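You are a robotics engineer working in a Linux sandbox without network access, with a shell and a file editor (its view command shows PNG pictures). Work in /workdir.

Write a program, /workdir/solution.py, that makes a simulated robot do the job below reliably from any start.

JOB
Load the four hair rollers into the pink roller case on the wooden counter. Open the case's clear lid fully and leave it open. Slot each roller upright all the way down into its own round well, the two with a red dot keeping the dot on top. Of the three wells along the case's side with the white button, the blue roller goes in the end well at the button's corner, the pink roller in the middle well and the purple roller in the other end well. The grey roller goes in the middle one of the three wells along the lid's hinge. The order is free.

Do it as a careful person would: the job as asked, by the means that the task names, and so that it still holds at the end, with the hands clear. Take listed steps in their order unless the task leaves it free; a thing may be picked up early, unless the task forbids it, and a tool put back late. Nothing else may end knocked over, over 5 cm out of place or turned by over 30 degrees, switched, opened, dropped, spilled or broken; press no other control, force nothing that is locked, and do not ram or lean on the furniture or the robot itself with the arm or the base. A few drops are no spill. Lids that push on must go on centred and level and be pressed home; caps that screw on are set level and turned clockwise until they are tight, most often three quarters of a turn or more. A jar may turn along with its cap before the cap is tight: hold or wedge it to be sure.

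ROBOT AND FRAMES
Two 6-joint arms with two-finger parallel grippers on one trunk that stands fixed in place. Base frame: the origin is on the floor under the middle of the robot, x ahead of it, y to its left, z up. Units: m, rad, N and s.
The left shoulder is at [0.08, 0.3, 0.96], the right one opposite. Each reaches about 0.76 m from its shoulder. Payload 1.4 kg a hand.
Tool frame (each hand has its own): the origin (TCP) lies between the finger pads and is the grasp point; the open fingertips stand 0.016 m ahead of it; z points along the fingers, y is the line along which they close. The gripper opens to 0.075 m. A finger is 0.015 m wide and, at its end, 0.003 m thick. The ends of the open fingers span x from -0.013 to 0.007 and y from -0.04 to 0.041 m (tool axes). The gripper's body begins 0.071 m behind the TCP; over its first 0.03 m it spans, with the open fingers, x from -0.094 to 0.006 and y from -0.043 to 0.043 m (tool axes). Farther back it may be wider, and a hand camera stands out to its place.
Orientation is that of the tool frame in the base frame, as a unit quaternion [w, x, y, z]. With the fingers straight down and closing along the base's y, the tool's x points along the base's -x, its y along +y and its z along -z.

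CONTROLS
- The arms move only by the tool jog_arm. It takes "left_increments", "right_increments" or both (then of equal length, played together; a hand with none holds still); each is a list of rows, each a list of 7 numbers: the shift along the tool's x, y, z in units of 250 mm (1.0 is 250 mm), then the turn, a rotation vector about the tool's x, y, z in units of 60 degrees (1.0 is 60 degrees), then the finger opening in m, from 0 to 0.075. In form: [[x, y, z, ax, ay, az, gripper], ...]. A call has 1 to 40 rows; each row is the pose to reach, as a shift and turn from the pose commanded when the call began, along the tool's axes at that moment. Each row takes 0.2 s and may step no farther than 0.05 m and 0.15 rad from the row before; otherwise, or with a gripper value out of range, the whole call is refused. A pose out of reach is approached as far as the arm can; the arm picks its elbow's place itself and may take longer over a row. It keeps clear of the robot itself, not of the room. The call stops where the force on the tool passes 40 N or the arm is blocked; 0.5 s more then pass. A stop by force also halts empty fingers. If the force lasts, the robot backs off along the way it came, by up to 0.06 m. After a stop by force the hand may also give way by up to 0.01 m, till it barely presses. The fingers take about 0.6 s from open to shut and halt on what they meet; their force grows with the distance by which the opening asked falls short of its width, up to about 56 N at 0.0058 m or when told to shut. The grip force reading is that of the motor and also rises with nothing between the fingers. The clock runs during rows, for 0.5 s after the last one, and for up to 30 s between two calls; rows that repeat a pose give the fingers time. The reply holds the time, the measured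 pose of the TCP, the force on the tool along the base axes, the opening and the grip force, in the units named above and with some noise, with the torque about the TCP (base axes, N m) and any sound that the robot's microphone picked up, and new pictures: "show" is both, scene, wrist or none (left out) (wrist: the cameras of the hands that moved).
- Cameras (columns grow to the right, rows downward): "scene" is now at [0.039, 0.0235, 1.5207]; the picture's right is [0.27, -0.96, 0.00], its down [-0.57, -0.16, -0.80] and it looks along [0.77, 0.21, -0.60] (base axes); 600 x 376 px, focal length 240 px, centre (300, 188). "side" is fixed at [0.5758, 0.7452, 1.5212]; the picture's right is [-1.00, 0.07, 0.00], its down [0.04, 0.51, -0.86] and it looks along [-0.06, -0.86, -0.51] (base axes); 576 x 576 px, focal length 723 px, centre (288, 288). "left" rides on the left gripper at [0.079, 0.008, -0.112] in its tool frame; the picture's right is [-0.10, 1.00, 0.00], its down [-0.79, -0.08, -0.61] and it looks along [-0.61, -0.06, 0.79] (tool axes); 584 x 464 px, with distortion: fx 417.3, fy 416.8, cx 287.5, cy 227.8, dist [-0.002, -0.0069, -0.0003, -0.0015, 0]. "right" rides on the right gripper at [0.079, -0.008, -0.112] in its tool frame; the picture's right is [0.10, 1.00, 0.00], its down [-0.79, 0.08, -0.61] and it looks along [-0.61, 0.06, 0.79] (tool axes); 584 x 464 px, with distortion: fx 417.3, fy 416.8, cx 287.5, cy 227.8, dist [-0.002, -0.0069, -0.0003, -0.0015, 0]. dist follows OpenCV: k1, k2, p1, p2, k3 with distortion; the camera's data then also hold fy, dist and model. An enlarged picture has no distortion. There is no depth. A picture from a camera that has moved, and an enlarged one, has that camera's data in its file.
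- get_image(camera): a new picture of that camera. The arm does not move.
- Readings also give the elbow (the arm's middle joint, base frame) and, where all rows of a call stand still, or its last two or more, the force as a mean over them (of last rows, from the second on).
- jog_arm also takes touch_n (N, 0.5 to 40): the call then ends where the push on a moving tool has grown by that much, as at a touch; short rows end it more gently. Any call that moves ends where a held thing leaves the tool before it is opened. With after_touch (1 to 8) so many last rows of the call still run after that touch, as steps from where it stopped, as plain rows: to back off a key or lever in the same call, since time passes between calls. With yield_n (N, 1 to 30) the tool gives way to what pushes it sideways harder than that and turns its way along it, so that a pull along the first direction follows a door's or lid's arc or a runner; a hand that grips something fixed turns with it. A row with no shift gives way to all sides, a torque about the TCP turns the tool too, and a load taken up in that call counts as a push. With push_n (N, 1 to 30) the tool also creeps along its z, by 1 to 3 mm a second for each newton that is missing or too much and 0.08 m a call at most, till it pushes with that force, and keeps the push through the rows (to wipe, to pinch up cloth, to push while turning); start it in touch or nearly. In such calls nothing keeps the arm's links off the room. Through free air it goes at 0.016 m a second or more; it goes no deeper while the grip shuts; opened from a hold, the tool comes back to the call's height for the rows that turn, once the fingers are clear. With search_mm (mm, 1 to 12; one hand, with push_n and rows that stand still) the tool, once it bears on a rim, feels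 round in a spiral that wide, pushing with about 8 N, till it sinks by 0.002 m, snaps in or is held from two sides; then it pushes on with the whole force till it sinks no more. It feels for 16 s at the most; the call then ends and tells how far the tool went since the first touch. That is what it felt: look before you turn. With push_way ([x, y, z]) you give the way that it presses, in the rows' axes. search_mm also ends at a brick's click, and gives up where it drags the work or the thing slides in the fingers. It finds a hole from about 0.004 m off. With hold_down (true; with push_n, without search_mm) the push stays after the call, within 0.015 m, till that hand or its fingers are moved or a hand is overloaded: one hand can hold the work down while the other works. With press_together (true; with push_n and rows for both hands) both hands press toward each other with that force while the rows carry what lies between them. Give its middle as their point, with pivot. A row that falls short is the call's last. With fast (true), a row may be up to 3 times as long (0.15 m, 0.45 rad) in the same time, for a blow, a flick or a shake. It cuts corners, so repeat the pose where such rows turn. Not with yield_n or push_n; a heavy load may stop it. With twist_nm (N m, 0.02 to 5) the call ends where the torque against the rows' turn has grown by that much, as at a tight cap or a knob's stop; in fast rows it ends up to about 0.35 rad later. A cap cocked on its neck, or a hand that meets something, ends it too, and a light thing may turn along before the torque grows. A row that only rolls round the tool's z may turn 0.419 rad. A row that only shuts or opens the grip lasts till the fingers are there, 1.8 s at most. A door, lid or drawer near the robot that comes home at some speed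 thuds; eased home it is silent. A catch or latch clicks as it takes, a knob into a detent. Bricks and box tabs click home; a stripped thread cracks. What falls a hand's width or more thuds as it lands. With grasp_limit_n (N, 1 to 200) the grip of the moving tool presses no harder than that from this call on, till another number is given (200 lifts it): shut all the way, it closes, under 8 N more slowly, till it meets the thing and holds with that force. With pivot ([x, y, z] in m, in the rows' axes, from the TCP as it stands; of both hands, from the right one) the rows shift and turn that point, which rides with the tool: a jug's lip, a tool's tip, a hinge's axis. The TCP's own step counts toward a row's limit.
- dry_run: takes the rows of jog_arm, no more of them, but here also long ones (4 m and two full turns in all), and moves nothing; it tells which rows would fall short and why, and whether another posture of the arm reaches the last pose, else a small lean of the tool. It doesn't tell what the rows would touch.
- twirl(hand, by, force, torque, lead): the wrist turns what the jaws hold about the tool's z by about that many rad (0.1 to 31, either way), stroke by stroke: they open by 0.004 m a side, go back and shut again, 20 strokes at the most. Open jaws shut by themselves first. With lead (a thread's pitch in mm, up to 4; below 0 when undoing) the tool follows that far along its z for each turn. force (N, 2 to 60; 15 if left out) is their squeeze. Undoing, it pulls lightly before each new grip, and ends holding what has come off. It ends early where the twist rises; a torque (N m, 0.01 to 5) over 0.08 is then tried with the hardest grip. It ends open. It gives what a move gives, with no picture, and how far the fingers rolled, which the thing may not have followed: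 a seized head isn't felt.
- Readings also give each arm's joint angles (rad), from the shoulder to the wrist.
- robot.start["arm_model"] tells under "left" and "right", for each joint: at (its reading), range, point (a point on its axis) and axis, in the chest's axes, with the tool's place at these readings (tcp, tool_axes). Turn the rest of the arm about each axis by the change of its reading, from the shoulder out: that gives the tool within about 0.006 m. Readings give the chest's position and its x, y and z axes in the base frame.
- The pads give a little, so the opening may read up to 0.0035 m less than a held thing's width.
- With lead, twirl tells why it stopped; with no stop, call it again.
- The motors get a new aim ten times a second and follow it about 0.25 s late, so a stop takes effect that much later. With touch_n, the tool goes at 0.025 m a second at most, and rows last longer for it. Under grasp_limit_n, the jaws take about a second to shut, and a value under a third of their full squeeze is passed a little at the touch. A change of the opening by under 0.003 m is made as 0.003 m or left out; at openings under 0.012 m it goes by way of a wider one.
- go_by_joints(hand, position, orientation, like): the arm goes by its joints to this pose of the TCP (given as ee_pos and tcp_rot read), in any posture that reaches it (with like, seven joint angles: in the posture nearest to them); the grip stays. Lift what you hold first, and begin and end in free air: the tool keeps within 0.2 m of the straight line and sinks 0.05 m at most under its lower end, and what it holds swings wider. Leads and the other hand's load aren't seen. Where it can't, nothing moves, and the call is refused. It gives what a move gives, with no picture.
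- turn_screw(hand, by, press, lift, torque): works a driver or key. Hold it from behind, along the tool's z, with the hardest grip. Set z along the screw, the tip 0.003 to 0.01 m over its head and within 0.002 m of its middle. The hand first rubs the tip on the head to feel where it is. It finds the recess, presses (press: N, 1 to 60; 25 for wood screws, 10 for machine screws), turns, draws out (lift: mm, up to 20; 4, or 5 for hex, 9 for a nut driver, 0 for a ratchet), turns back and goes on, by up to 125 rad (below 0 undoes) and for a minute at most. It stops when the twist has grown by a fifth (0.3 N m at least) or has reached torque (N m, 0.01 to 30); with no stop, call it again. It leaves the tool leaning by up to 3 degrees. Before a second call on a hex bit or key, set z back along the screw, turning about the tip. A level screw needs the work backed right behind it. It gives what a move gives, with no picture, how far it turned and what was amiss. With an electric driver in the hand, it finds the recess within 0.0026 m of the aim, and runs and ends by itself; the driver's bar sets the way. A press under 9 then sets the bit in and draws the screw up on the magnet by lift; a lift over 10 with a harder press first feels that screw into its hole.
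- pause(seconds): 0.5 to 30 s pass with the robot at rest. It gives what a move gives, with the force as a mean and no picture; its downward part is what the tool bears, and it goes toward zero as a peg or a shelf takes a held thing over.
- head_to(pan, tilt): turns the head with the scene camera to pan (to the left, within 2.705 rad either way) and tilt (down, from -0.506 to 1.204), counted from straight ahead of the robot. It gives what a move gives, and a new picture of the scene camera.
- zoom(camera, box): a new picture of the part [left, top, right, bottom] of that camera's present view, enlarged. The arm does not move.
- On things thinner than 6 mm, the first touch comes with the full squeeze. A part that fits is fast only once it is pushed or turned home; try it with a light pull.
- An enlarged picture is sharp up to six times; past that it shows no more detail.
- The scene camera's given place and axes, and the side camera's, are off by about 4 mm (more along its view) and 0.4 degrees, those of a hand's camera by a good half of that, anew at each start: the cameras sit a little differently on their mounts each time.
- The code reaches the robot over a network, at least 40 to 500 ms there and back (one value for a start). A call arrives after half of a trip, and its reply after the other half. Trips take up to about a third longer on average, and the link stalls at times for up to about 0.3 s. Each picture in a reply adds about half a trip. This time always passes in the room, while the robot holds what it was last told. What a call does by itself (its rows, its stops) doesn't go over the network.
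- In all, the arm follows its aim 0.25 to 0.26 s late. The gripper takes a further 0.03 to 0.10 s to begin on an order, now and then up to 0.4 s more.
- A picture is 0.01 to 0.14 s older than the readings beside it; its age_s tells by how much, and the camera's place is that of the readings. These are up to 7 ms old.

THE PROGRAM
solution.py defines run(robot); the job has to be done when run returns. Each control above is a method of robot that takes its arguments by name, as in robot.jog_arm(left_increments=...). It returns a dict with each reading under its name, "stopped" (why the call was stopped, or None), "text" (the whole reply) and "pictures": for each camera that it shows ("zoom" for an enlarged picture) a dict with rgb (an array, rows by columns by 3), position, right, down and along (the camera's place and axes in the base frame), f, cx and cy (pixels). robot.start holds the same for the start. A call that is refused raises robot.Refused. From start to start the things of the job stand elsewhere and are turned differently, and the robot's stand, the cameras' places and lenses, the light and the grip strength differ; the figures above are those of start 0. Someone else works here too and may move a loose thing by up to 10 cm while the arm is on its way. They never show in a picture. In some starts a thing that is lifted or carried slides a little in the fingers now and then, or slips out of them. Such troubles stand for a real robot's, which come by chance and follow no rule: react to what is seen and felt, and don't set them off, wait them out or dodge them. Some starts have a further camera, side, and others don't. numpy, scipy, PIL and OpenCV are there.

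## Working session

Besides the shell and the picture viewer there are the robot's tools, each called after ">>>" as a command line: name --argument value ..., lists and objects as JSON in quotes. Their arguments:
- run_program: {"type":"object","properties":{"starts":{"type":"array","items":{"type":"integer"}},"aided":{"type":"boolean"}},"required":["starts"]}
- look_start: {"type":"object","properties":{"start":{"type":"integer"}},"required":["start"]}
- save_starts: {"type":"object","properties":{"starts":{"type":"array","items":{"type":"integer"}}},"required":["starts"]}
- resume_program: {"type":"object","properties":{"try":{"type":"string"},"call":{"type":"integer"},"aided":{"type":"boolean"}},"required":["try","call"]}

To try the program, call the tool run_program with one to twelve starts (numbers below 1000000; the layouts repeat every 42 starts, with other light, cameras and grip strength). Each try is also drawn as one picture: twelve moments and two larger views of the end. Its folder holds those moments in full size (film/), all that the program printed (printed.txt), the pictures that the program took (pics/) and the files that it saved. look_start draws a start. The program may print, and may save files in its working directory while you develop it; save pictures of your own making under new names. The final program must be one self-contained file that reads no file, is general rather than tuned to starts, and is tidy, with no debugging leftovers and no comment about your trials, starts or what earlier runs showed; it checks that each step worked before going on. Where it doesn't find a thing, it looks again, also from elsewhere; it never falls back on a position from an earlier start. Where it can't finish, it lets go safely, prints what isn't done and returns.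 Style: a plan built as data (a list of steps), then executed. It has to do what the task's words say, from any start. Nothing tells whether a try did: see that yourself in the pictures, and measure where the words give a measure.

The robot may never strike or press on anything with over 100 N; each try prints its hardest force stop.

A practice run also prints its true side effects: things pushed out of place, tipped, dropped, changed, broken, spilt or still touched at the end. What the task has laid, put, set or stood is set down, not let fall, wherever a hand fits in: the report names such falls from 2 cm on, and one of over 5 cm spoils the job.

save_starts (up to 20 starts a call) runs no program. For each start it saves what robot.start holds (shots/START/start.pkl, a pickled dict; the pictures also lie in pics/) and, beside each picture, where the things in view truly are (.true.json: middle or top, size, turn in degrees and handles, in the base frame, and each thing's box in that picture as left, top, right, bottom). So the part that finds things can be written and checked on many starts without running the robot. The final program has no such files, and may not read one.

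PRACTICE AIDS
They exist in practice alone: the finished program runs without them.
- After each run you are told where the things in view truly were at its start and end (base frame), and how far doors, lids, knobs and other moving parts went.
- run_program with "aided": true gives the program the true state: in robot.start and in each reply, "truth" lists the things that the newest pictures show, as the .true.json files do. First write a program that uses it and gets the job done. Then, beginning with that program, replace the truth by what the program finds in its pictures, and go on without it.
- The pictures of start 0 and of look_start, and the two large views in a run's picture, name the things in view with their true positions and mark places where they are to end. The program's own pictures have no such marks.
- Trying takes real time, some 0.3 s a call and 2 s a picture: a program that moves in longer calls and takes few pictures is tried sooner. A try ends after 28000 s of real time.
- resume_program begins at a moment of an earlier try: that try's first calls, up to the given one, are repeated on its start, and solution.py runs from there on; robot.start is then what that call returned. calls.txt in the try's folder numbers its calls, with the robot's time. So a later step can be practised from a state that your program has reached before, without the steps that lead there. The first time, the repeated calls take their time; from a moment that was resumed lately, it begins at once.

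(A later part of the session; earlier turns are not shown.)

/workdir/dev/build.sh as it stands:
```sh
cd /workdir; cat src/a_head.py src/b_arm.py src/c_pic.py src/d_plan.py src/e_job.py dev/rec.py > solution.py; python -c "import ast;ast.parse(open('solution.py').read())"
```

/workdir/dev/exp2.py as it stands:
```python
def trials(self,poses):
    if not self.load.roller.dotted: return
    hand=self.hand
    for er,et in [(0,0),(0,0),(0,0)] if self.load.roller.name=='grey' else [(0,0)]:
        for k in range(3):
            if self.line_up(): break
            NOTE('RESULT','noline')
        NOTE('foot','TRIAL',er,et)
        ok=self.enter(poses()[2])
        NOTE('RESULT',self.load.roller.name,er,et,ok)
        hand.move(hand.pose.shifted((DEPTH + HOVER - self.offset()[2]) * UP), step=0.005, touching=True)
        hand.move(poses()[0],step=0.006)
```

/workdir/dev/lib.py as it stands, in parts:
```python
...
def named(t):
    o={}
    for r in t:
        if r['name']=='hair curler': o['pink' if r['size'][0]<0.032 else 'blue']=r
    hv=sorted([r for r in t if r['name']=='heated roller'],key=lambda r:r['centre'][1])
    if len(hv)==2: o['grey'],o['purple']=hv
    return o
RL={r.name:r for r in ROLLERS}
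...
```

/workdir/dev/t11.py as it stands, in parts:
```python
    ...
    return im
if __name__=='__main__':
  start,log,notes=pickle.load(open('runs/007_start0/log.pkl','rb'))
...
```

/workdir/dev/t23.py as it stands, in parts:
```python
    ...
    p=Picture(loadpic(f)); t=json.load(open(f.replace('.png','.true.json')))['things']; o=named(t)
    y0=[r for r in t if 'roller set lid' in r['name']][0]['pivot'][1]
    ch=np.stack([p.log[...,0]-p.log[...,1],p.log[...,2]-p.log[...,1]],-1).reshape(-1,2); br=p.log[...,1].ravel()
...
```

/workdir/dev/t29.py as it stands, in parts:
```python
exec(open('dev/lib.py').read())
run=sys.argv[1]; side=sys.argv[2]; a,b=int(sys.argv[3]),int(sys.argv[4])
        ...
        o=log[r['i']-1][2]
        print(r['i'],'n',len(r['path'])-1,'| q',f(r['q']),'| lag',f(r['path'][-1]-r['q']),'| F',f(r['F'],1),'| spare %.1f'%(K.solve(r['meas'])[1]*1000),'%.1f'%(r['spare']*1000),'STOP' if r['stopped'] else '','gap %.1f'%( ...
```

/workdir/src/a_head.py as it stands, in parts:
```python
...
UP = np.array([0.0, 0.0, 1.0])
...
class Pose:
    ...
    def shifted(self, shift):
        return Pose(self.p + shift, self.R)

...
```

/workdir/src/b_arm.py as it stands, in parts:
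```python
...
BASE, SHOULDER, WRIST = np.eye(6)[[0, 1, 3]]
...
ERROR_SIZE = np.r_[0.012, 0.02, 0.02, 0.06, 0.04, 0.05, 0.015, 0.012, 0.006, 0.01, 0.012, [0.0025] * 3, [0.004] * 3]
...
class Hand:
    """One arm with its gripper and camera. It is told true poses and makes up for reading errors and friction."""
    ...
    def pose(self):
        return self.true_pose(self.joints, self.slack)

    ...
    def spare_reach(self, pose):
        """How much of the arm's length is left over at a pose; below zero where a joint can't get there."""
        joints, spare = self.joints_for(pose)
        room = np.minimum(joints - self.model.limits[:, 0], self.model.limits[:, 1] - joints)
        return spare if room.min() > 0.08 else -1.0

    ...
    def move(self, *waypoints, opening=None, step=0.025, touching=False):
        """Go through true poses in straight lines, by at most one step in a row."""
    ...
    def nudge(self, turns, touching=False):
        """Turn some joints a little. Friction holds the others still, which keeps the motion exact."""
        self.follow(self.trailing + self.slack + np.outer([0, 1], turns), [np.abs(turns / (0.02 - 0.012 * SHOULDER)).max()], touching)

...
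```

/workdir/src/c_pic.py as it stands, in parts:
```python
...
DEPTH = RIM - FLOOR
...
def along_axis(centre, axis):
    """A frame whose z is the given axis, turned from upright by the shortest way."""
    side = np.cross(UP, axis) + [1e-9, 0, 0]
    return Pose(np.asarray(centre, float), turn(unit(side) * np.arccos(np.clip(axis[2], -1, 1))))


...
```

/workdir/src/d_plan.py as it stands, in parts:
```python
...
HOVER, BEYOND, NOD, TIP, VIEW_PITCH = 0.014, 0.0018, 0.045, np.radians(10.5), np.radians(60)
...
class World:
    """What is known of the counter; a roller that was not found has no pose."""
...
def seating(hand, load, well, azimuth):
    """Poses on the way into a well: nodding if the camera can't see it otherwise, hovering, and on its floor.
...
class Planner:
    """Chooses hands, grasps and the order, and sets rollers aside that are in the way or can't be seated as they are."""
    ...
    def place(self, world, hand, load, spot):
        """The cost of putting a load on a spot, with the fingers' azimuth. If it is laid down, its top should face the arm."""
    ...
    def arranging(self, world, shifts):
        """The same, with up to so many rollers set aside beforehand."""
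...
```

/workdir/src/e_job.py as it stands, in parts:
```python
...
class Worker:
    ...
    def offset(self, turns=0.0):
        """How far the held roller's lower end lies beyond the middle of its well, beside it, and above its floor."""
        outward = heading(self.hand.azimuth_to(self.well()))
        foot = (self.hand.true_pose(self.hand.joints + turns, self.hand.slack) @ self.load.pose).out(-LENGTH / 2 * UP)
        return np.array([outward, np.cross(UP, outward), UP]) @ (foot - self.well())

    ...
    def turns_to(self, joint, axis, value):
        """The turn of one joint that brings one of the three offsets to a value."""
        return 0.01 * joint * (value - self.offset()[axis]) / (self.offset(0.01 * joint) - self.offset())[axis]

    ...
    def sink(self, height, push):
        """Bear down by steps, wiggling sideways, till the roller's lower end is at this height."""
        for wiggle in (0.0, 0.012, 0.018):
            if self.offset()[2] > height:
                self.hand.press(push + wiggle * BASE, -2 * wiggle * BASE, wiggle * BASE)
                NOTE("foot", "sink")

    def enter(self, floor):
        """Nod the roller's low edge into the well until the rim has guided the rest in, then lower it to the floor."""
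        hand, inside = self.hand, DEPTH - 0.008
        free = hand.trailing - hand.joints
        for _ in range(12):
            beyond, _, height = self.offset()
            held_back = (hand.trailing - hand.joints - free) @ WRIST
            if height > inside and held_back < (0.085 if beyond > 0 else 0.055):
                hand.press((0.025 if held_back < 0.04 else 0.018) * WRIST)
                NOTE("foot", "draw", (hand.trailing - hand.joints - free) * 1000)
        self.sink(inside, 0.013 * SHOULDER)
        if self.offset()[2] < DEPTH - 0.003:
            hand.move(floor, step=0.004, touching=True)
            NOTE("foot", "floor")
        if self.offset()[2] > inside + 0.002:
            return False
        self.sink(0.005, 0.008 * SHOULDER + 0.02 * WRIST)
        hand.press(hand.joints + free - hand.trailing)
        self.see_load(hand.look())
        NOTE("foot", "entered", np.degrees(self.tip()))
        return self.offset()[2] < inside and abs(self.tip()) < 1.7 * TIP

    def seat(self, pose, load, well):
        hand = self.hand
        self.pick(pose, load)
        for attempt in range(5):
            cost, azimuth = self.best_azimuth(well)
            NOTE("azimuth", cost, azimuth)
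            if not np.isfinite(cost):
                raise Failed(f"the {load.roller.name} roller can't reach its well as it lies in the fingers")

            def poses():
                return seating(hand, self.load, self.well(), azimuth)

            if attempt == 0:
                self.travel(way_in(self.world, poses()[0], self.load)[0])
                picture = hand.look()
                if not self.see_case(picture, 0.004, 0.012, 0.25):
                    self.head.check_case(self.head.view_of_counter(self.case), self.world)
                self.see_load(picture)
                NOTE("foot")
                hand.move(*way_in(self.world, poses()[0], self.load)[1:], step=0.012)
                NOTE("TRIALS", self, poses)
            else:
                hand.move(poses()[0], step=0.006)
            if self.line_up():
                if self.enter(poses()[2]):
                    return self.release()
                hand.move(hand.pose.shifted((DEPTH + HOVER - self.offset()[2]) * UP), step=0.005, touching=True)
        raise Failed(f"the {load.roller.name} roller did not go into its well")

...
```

```bash
cd /workdir && python - <<'EOF'
p='src/e_job.py'; s=open(p).read()
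s=s.replace('''        if self.offset()[2] > inside + 0.002:
            return False
        self.sink(0.005, 0.008 * SHOULDER + 0.02 * WRIST)
''','''        if self.offset()[2] < inside + 0.002:
            self.sink(0.005, 0.008 * SHOULDER + 0.02 * WRIST)
''')
s=s.replace("hand.move(hand.pose.shifted((DEPTH + HOVER - self.offset()[2]) * UP), step=0.005, touching=True)","hand.nudge(self.turns_to(SHOULDER, 2, DEPTH + HOVER + 0.004), touching=True)")
open(p,'w').write(s)
p='dev/exp2.py'; s=open(p).read()
s=s.replace("hand.move(hand.pose.shifted((DEPTH + HOVER - self.offset()[2]) * UP), step=0.005, touching=True)","hand.nudge(self.turns_to(SHOULDER, 2, DEPTH + HOVER + 0.004), touching=True)")
open(p,'w').write(s)
EOF
cat > dev/t15.py <<'EOF'
exec(open('dev/lib.py').read())
import time,types
rng=np.random.default_rng(int(sys.argv[3]) if len(sys.argv)>3 else 0)
def d(a):
    l=[d for d in a.details if isinstance(d,Load)]
    return a.action[:5]+':'+a.hand.side[0]+(':%s%d'%(l[0].roller.name[:2],np.degrees(np.arctan2(-l[0].pose.R[0,2],-l[0].pose.R[2,2])).round())+('' if l[0].up is None else 'lay') if l else '')
def layout(n):
    st=pickle.load(open(f'shots/{n}/start.pkl','rb')); t=[]
    for f in glob.glob(f'shots/{n}/pics/*.true.json'):
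        for r in json.load(open(f))['things']:
            if not any(r['name']==u['name'] and r.get('centre')==u.get('centre') for u in t): t.append(r)
    o=named(t)
    if len(o)<4: return None
    y0=[r for r in t if 'roller set lid' in r['name']][0]['pivot'][1]
    hands=[Hand(types.SimpleNamespace(start=st),s) for s in('left','right')]
    for h in hands: h.errors=rng.normal(size=17)*ERROR_SIZE*0.6
    return hands,World(Pose(np.array([.71,y0,.85]),np.eye(3)),.47,0.,{RL[k]:along_axis(r['centre'],UP) for k,r in o.items()},frozenset())
if __name__=='__main__' and sys.argv[0].endswith('t15.py'):
  for n in range(int(sys.argv[1]),int(sys.argv[2])):
    L=layout(n)
    if not L: print(n,'incomplete'); continue
    hands,w=L
    t0=time.time(); P=Planner(hands); c,steps=P.arranging(w,2)
    g=[s for s in steps if s.action=='seat' and s.details[1].roller.name=='grey']
    sp=''
    if g:
        s=g[0]; az=P.place(replace(w,lid=105.,rollers={}),s.hand,s.details[1],s.details[2])[1]; sp='spare %.1f'%(1000*min(s.hand.spare_reach(p) for p in seating(s.hand,s.details[1],s.details[2],az)))
    print(n,w.case.p[1],'%.1f'%c,' '.join(map(d,steps)),sp,'%.0fs'%(time.time()-t0),flush=True)
EOF
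(python dev/t15.py 0 16 > /tmp/a.txt &  python dev/t15.py 16 32 > /tmp/b.txt; wait); cat /tmp/a.txt /tmp/b.txt
```

```text
0 -0.01 7.7 hook_:l push_:r seat:l:gr67 seat:l:pu52 seat:r:pi55 seat:r:bl46 spare 23.6 10s
1 -0.01 12.5 set_a:r:pi54 hook_:r push_:r seat:r:gr65 seat:l:pu52 seat:r:pi52 seat:r:bl46 spare 21.2 16s
2 -0.01 7.2 hook_:r push_:r seat:r:gr63 seat:l:pu46 seat:r:pi52 seat:r:bl46 spare 22.8 11s
3 -0.01 12.6 hook_:r push_:r seat:r:gr67 seat:l:pu55 seat:r:pi55 seat:r:bl49 spare 14.3 23s
4 -0.01 12.5 set_a:l:pi46 hook_:l push_:l seat:l:gr67 seat:l:pu49 seat:r:pi58 seat:r:bl52 spare 18.4 15s
5 -0.01 10.6 hook_:r push_:r seat:r:gr67 seat:r:bl49 seat:l:pi61 seat:l:pu55 spare 24.3 25s
6 -0.01 8.0 hook_:r push_:r seat:r:gr67 seat:l:pu52 seat:r:pi55 seat:r:bl49 spare 21.2 9s
7 -0.01 7.3 hook_:l push_:l seat:l:gr65 seat:l:pu49 seat:r:pi55 seat:r:bl49 spare 24.7 10s
8 -0.01 8.5 hook_:r push_:r seat:r:gr65 seat:l:pu52 seat:r:pi52 seat:r:bl46 spare 23.1 9s
9 -0.06 8.5 hook_:r push_:r seat:r:gr61 seat:r:bl49 seat:l:pi58 seat:l:pu52 spare 22.6 10s
10 -0.01 8.8 hook_:l push_:r seat:l:gr67 seat:l:pu49 seat:r:pi55 seat:r:bl58 spare 15.9 9s
11 -0.01 10.4 hook_:l push_:r seat:l:gr69 seat:l:pu52 seat:r:pi55 seat:r:bl49 spare 16.3 9s
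12 -0.01 7.9 hook_:r push_:r seat:r:gr67 seat:l:pu52 seat:r:pi55 seat:r:bl49 spare 20.2 9s
13 -0.06 7.5 hook_:r push_:r seat:r:gr63 seat:r:bl46 seat:l:pi61 seat:l:pu52 spare 20.5 10s
14 -0.06 7.8 hook_:r push_:r seat:r:gr67 seat:r:pu52 seat:r:pi55 seat:r:bl42 spare 23.1 9s
15 -0.01 7.9 hook_:l push_:r seat:l:gr67 seat:r:bl46 seat:l:pi55 seat:l:pu46 spare 22.7 11s
16 -0.01 7.3 hook_:r push_:r seat:r:gr65 seat:l:pu52 seat:r:pi55 seat:r:bl46 spare 25.0 10s
17 -0.01 8.0 hook_:r push_:r seat:r:gr67 seat:l:pu52 seat:r:pi52 seat:r:bl46 spare 24.0 8s
18 -0.06 9.1 hook_:r push_:r seat:r:gr61 seat:r:bl49 seat:l:pi58 seat:l:pu49 spare 26.6 11s
19 -0.06 9.3 hook_:r push_:r seat:r:gr67 seat:r:pu58 seat:r:pi49 seat:r:bl46 spare 24.8 8s
20 0.04 9.8 hook_:l push_:l seat:l:gr67 seat:l:bl55 seat:l:pi49 seat:l:pu49 spare 19.3 9s
21 -0.01 8.8 hook_:r push_:r seat:r:gr67 seat:l:pu55 seat:r:pi52 seat:r:bl52 spare 22.0 9s
22 -0.01 8.1 hook_:r push_:r seat:r:gr67 seat:l:pu52 seat:r:pi55 seat:r:bl49 spare 21.2 9s
23 -0.06 7.6 hook_:r push_:r seat:r:gr63 seat:r:bl46 seat:l:pi58 seat:l:pu52 spare 23.0 10s
24 -0.01 8.3 hook_:r push_:r seat:r:gr65 seat:l:pu52 seat:r:pi52 seat:r:bl55 spare 23.1 9s
25 -0.06 7.8 hook_:r push_:r seat:r:gr65 seat:r:pi52 seat:r:bl49 seat:l:pu52 spare 22.9 10s
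26 0.04 7.8 hook_:l push_:l seat:l:gr63 seat:l:pu46 seat:r:pi61 seat:r:bl55 spare 24.4 9s
27 -0.06 9.6 hook_:r push_:r seat:r:gr67 seat:r:pi58 seat:r:bl49 seat:l:pu55 spare 23.7 9s
28 0.04 9.3 hook_:l push_:l seat:l:gr67 seat:l:pi52 seat:l:pu46 seat:r:bl52 spare 19.4 8s
29 -0.06 7.7 hook_:r push_:r seat:r:gr63 seat:r:pi55 seat:r:bl46 seat:l:pu52 spare 20.4 10s
30 -0.01 9.6 hook_:r push_:r seat:r:gr67 seat:l:pu55 seat:r:pi52 seat:r:bl46 spare 22.3 10s
31 -0.01 10.2 hook_:r push_:r seat:l:gr65 seat:l:pu52 seat:r:pi49 seat:r:bl46 spare 19.9 11s
```

```bash
cd /workdir && sh dev/build.sh && wc -l solution.py src/*.py && python -c "import ast;ast.parse(open('solution.py').read())" && cat src/a_head.py src/b_arm.py
```

```text
  1583 solution.py
    89 src/a_head.py
   218 src/b_arm.py
   362 src/c_pic.py
   382 src/d_plan.py
   479 src/e_job.py
  3113 total
"""Open the roller case and stand each of the four hair rollers in its well.

The head camera finds the case and the rollers. Each arm is calibrated against the six metal rims of the wells,
which its hand camera sees. The plan is a list of steps; each step is checked when it has run, and what is left
is planned anew from a fresh look.
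"""
import itertools
from dataclasses import dataclass, replace
from functools import cache, cached_property
from operator import itemgetter

import cv2
import numpy as np
from scipy.optimize import least_squares
from scipy.spatial.transform import Rotation

UP = np.array([0.0, 0.0, 1.0])
OPEN = 0.075


class Failed(Exception):
    """A step did not have the effect that it should have had."""


# ---------------------------------------------------------------- geometry

def unit(v):
    return v / np.linalg.norm(v, axis=-1, keepdims=True)


def turn(vector):
    return cv2.Rodrigues(np.asarray(vector, float))[0]


def turn_vector(matrix):
    return Rotation.from_matrix(matrix).as_rotvec()


def heading(degrees):
    return np.array([np.cos(np.radians(degrees)), np.sin(np.radians(degrees)), 0.0])


def tool_axes(azimuth, pitch, roll=0.0):
    """Fingers swung up from straight down by pitch, towards azimuth, then rolled; all in degrees."""
    a, p, r = np.radians([azimuth, pitch, roll])
    return turn([0, 0, a]) @ turn([0, -p, 0]) @ np.diag([-1.0, 1.0, -1.0]) @ turn([0, 0, r])


@dataclass
class Pose:
    p: np.ndarray
    R: np.ndarray

    def __matmul__(self, other):
        return Pose(self.p + self.R @ other.p, self.R @ other.R)

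    def inverse(self):
        return Pose(-self.R.T @ self.p, self.R.T)

    def out(self, local):
        return np.asarray(local) @ self.R.T + self.p

    def into(self, world):
        return (np.asarray(world) - self.p) @ self.R

    def shifted(self, shift):
        return Pose(self.p + shift, self.R)

    def nudged(self, twist):
        return Pose(self.p + twist[:3], turn(twist[3:6]) @ self.R)

    def minus(self, other):
        return np.r_[self.p - other.p, turn_vector(self.R @ other.R.T)]


def between(a, b, step, angle_step):
    """Poses on the straight way from a to b, b included."""
    twist = b.minus(a)
    count = int(max(1, np.ceil(np.linalg.norm(twist[:3]) / step), np.ceil(np.linalg.norm(twist[3:]) / angle_step)))
    return [a.nudged(twist * i / count) for i in range(1, count + 1)]



def grid(*axes):
    return np.array(list(itertools.product(*axes)), float)


def span(limit, step):
    return np.linspace(-limit, limit, 2 * round(limit / step) + 1)

# ---------------------------------------------------------------- arms

JOINTS = [0, 1, 3, 4, 5, 6]
BASE, SHOULDER, WRIST = np.eye(6)[[0, 1, 3]]
FRICTION_LAG = np.array([0.003, 0.0135, 0.0085, 0.008, 0.006, 0.0055])
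BACKLASH = np.array([0.002, 0.0, 0.0, 0.0, 0.0015, 0.0018])
# With the elbow straighter than this leaves it, the joints' friction reads as a force that stops the arm.
RESERVE = 0.0055
# Expected size of: six joint offsets, shift and tilt of the arm's foot, shift and turn of the camera's mount.
ERROR_SIZE = np.r_[0.012, 0.02, 0.02, 0.06, 0.04, 0.05, 0.015, 0.012, 0.006, 0.01, 0.012, [0.0025] * 3, [0.004] * 3]


class Kinematics:
    """Forward and inverse kinematics of one arm, from the model that the robot gives."""

    def __init__(self, start, side):
        model, chest = start["arm_model"][side], np.array(start["chest position"])
        self.at, self.limits = np.array(model["at"])[JOINTS], np.array(model["range"])[JOINTS]
        self.points, self.axes = np.array(model["point"])[JOINTS] + chest, unit(np.array(model["axis"])[JOINTS])
        self.home = Pose(np.array(model["tcp"]) + chest, Rotation.from_matrix(np.array(model["tool_axes"]).T).as_matrix())
        points, axes = self.points, self.axes
        wrist = points[5] + axes[5] * (np.cross(points[4] - points[5], axes[4]) @ np.cross(axes[5], axes[4]))
        self.wrist = self.home.into(wrist)
        self.links = np.linalg.norm(np.diff([points[1], points[2], points[3], wrist], axis=0), axis=1)
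        self.foot = np.r_[points[0, :2], points[1, 2]]
        self.shoulder = np.linalg.norm(points[1] - self.foot)
        self.signs = np.sign([axes[0, 2], 1, 1, 1, -axes[4] @ self.home.R[:, 0], axes[5] @ self.home.R[:, 2]])
        self.zeros = np.zeros(6)
        self.zeros = self.at - self.solve(self.home)[0]

    def solve(self, pose, reserve=0.0):
        """Joint angles for a pose that leave some of the arm's length in reserve, and how much the pose leaves over."""
        w = pose.out(self.wrist) - self.foot
        azimuth = np.arctan2(w[1], w[0])
        c, s = np.cos(azimuth), np.sin(azimuth)
        x, y, z = pose.R.T @ np.array([[c, -s, 0], [s, c, 0], [0, 0, 1]])
        slope = np.arctan2(z[2], z[0])
        upper, fore, hand = self.links
        a, b = np.hypot(w[0], w[1]) - self.shoulder - hand * np.cos(slope), w[2] - hand * np.sin(slope)
        spare = upper + fore - np.hypot(a, b)
        length = upper + fore - max(spare, reserve)
        bend = np.arccos(np.clip((length ** 2 - upper ** 2 - fore ** 2) / (2 * upper * fore), -1, 1))
        lift = np.arctan2(b, a) + np.arctan2(fore * np.sin(bend), upper + fore * np.cos(bend))
        level = np.array([z[2], 0, -z[0]])
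        angles = [azimuth, -lift, bend, lift - bend - slope, np.arcsin(np.clip(z[1], -1, 1)),
                  np.arctan2(-y @ level, x @ level)]
        return self.zeros + self.signs * angles, spare

    def forward(self, joints):
        p, R = np.zeros(3), np.eye(3)
        for point, axis, angle in zip(self.points, self.axes, joints - self.at):
            step = turn(axis * angle)
            p, R = p + R @ (point - step @ point), R @ step
        return Pose(p, R) @ self.home


class Hand:
    """One arm with its gripper and camera. It is told true poses and makes up for reading errors and friction."""

    def __init__(self, robot, side):
        self.robot, self.side = robot, side
        self.outward = 1 if side == "left" else -1
        self.parking = Pose(np.array([0.34, 0.38 * self.outward, 0.99]), tool_axes(15 * self.outward, 18))
        self.model = Kinematics(robot.start, side)
        self.errors = np.zeros(len(ERROR_SIZE))
        self.fixes = []
        self.slack = np.zeros(6)
        self.opening = OPEN
        self.joints = self.mount = self.white = None
        self.note(robot.start)
        self.restart()

    def note(self, reply):
        w, x, y, z = reply[self.side + "_tcp_rot"]
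        self.reading = Pose(np.array(reply[self.side + "_ee_pos"]), Rotation.from_quat([x, y, z, w]).as_matrix())
        joints = self.model.solve(self.reading)[0]
        if self.joints is not None:
            self.slack = np.clip(self.slack - (joints - self.joints), -BACKLASH, BACKLASH)
        self.joints = joints
        self.gap = reply[self.side + "_finger_gap"]

    def restart(self):
        """Take the command to be where the arm is. Drift is what the friction model leaves unexplained."""
        self.command, self.trailing, self.lead, self.drift = self.reading, self.joints, np.zeros(6), np.zeros(6)

    # -- calibration

    def foot_error(self, errors):
        tilt = turn([errors[9], errors[10], 0])
        return Pose(self.model.foot - tilt @ self.model.foot + errors[6:9], tilt)

    def true_pose(self, joints, slack=0.0, errors=None):
        errors = self.errors if errors is None else errors
        return self.foot_error(errors) @ self.model.forward(joints + slack + errors[:6])

    def true_mount(self, errors=None):
        return self.mount.nudged((self.errors if errors is None else errors)[11:])

    @property
    def pose(self):
        return self.true_pose(self.joints, self.slack)

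    @property
    def camera(self):
        return self.pose @ self.true_mount()

    def learn(self, camera):
        """Take in where the hand camera was seen to be, and fit the arm's errors to all such fixes."""
        lever = np.eye(6)
        lever[:3, 3:] = np.cross(np.eye(3), 0.15 * camera.R[:, 2])
        noise = lever @ np.diag(np.r_[[0.0009] * 3, [0.0032] * 3] ** 2) @ lever.T
        self.fixes.append((self.joints, self.slack, camera, np.linalg.cholesky(np.linalg.inv(noise)).T))

        def misfit(x):
            errors = x * ERROR_SIZE
            mount = self.true_mount(errors)
            parts = [w @ (self.true_pose(q, slack, errors) @ mount).minus(seen) for q, slack, seen, w in self.fixes]
            at_home = self.true_pose(self.model.at, 0.0, errors).p - self.model.home.p
            return np.concatenate(parts + [x, at_home / 0.007])

        self.errors = least_squares(misfit, self.errors / ERROR_SIZE, max_nfev=6).x * ERROR_SIZE

    def joints_for(self, pose):
        joints, spare = self.model.solve(self.foot_error(self.errors).inverse() @ pose, RESERVE)
        return joints - self.errors[:6], spare

    def spare_reach(self, pose):
        """How much of the arm's length is left over at a pose; below zero where a joint can't get there."""
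        joints, spare = self.joints_for(pose)
        room = np.minimum(joints - self.model.limits[:, 0], self.model.limits[:, 1] - joints)
        return spare if room.min() > 0.08 else -1.0

    def azimuth_to(self, point):
        return np.degrees(np.arctan2(*(point - self.model.foot)[1::-1]))

    # -- motion

    @property
    def aim(self):
        """Where the hand would be if nothing held it back."""
        return self.true_pose(self.trailing, self.slack).nudged(self.drift)

    def swivelled(self, pose, lift, nod=0.0):
        """Where a pose goes if the wrist alone nods down by an angle, and the shoulder alone makes it so much higher."""
        joints = self.joints_for(pose)[0] + nod * WRIST
        low = self.true_pose(joints).p
        lever = np.linalg.norm((low - self.model.foot)[:2]) - self.model.shoulder
        return self.true_pose(joints - (pose.p[2] + lift - low[2]) / lever * SHOULDER)

    def move(self, *waypoints, opening=None, step=0.025, touching=False):
        """Go through true poses in straight lines, by at most one step in a row."""
        if opening is not None:
            self.opening = opening
        poses = [self.aim]
        for pose in waypoints:
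            poses += between(poses[-1], pose, step / 2, 2 * step)
        path = np.array([self.joints_for(pose.nudged(-self.drift))[0] for pose in poses])
        moved = np.linalg.norm(np.diff([pose.p for pose in poses], axis=0), axis=1)
        self.follow(path, np.maximum(moved, np.abs(np.diff(path, axis=0)).max(1) / 5) / step, touching)

    def nudge(self, turns, touching=False):
        """Turn some joints a little. Friction holds the others still, which keeps the motion exact."""
        self.follow(self.trailing + self.slack + np.outer([0, 1], turns), [np.abs(turns / (0.02 - 0.012 * SHOULDER)).max()], touching)

    def press(self, *changes):
        """Change some joints' commands with no allowance for friction. In touch with a thing, this sets the force."""
        commands = [self.command]
        for turns in changes:
            joints = self.trailing + self.lead + turns
            self.trailing = np.clip(self.trailing, joints - FRICTION_LAG, joints + FRICTION_LAG)
            self.lead = joints - self.trailing
            commands += between(commands[-1], self.model.forward(joints), 0.005, 0.012)
        self.jog(commands[1:] + commands[-1:])

    def follow(self, path, lengths, touching):
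        """Lead the joints along a path whose pieces take so many rows, slowing down at the end."""
        rows = np.cumsum(np.r_[0, np.add(lengths, 1e-6)])
        left = np.r_[0, np.cumsum(np.minimum(np.arange(1, rows[-1] + 5) / 4, 1))]
        times = rows[-1] - left[left < rows[-1]][::-1]
        commands, slack = [self.command], self.slack
        for wanted in np.transpose([np.interp(times, rows, joint) for joint in path.T]):
            slack = np.clip(slack - 8 * (wanted - slack - self.trailing), -BACKLASH, BACKLASH)
            self.lead = np.clip(self.lead + 8 * (wanted - slack - self.trailing), -FRICTION_LAG, FRICTION_LAG)
            joints = np.clip(wanted - slack + self.lead, *(self.model.limits + [0.04, -0.04]).T)
            self.trailing = np.clip(self.trailing, joints - FRICTION_LAG, joints + FRICTION_LAG)
            commands += between(commands[-1], self.model.forward(joints), 0.048, 0.145)
        self.lead = joints - self.trailing
        commands = commands[1:] + commands[-1:]
        for first in range(0, len(commands), 40):
            self.jog(commands[first:first + 40])
        if not touching:
            self.drift = 0.6 * self.drift + 0.4 * self.reading.minus(self.model.forward(self.trailing))

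    def jog(self, commands, **options):
        rows = [[*map(float, np.r_[d.p / 0.25, turn_vector(d.R) / np.radians(60), self.opening])]
                for d in (self.command.inverse() @ command for command in commands)]
        reply = self.robot.jog_arm(**{self.side + "_increments": rows}, **options)
        self.note(reply)
        self.command = commands[-1]
        if reply["stopped"] or "out of reach" in reply["text"]:
            self.restart()
            raise Failed(f"the {self.side} arm stopped short ({reply['stopped'] or 'out of reach'})")

    def settle(self, pose, tolerance=0.0025):
        for _ in range(3):
            if np.linalg.norm(self.pose.p - pose.p) > tolerance:
                self.move(pose, step=0.006)

    def grip(self, opening, **options):
        self.opening = opening
        self.jog([self.command] * 3, **options)

    def look(self):
        picture = Picture(self.robot.get_image(camera=self.side)["pictures"][self.side], self.white)
        self.mount, self.white = self.mount or self.reading.inverse() @ picture.pose, picture.white
        picture.pose = self.camera
        return picture
```

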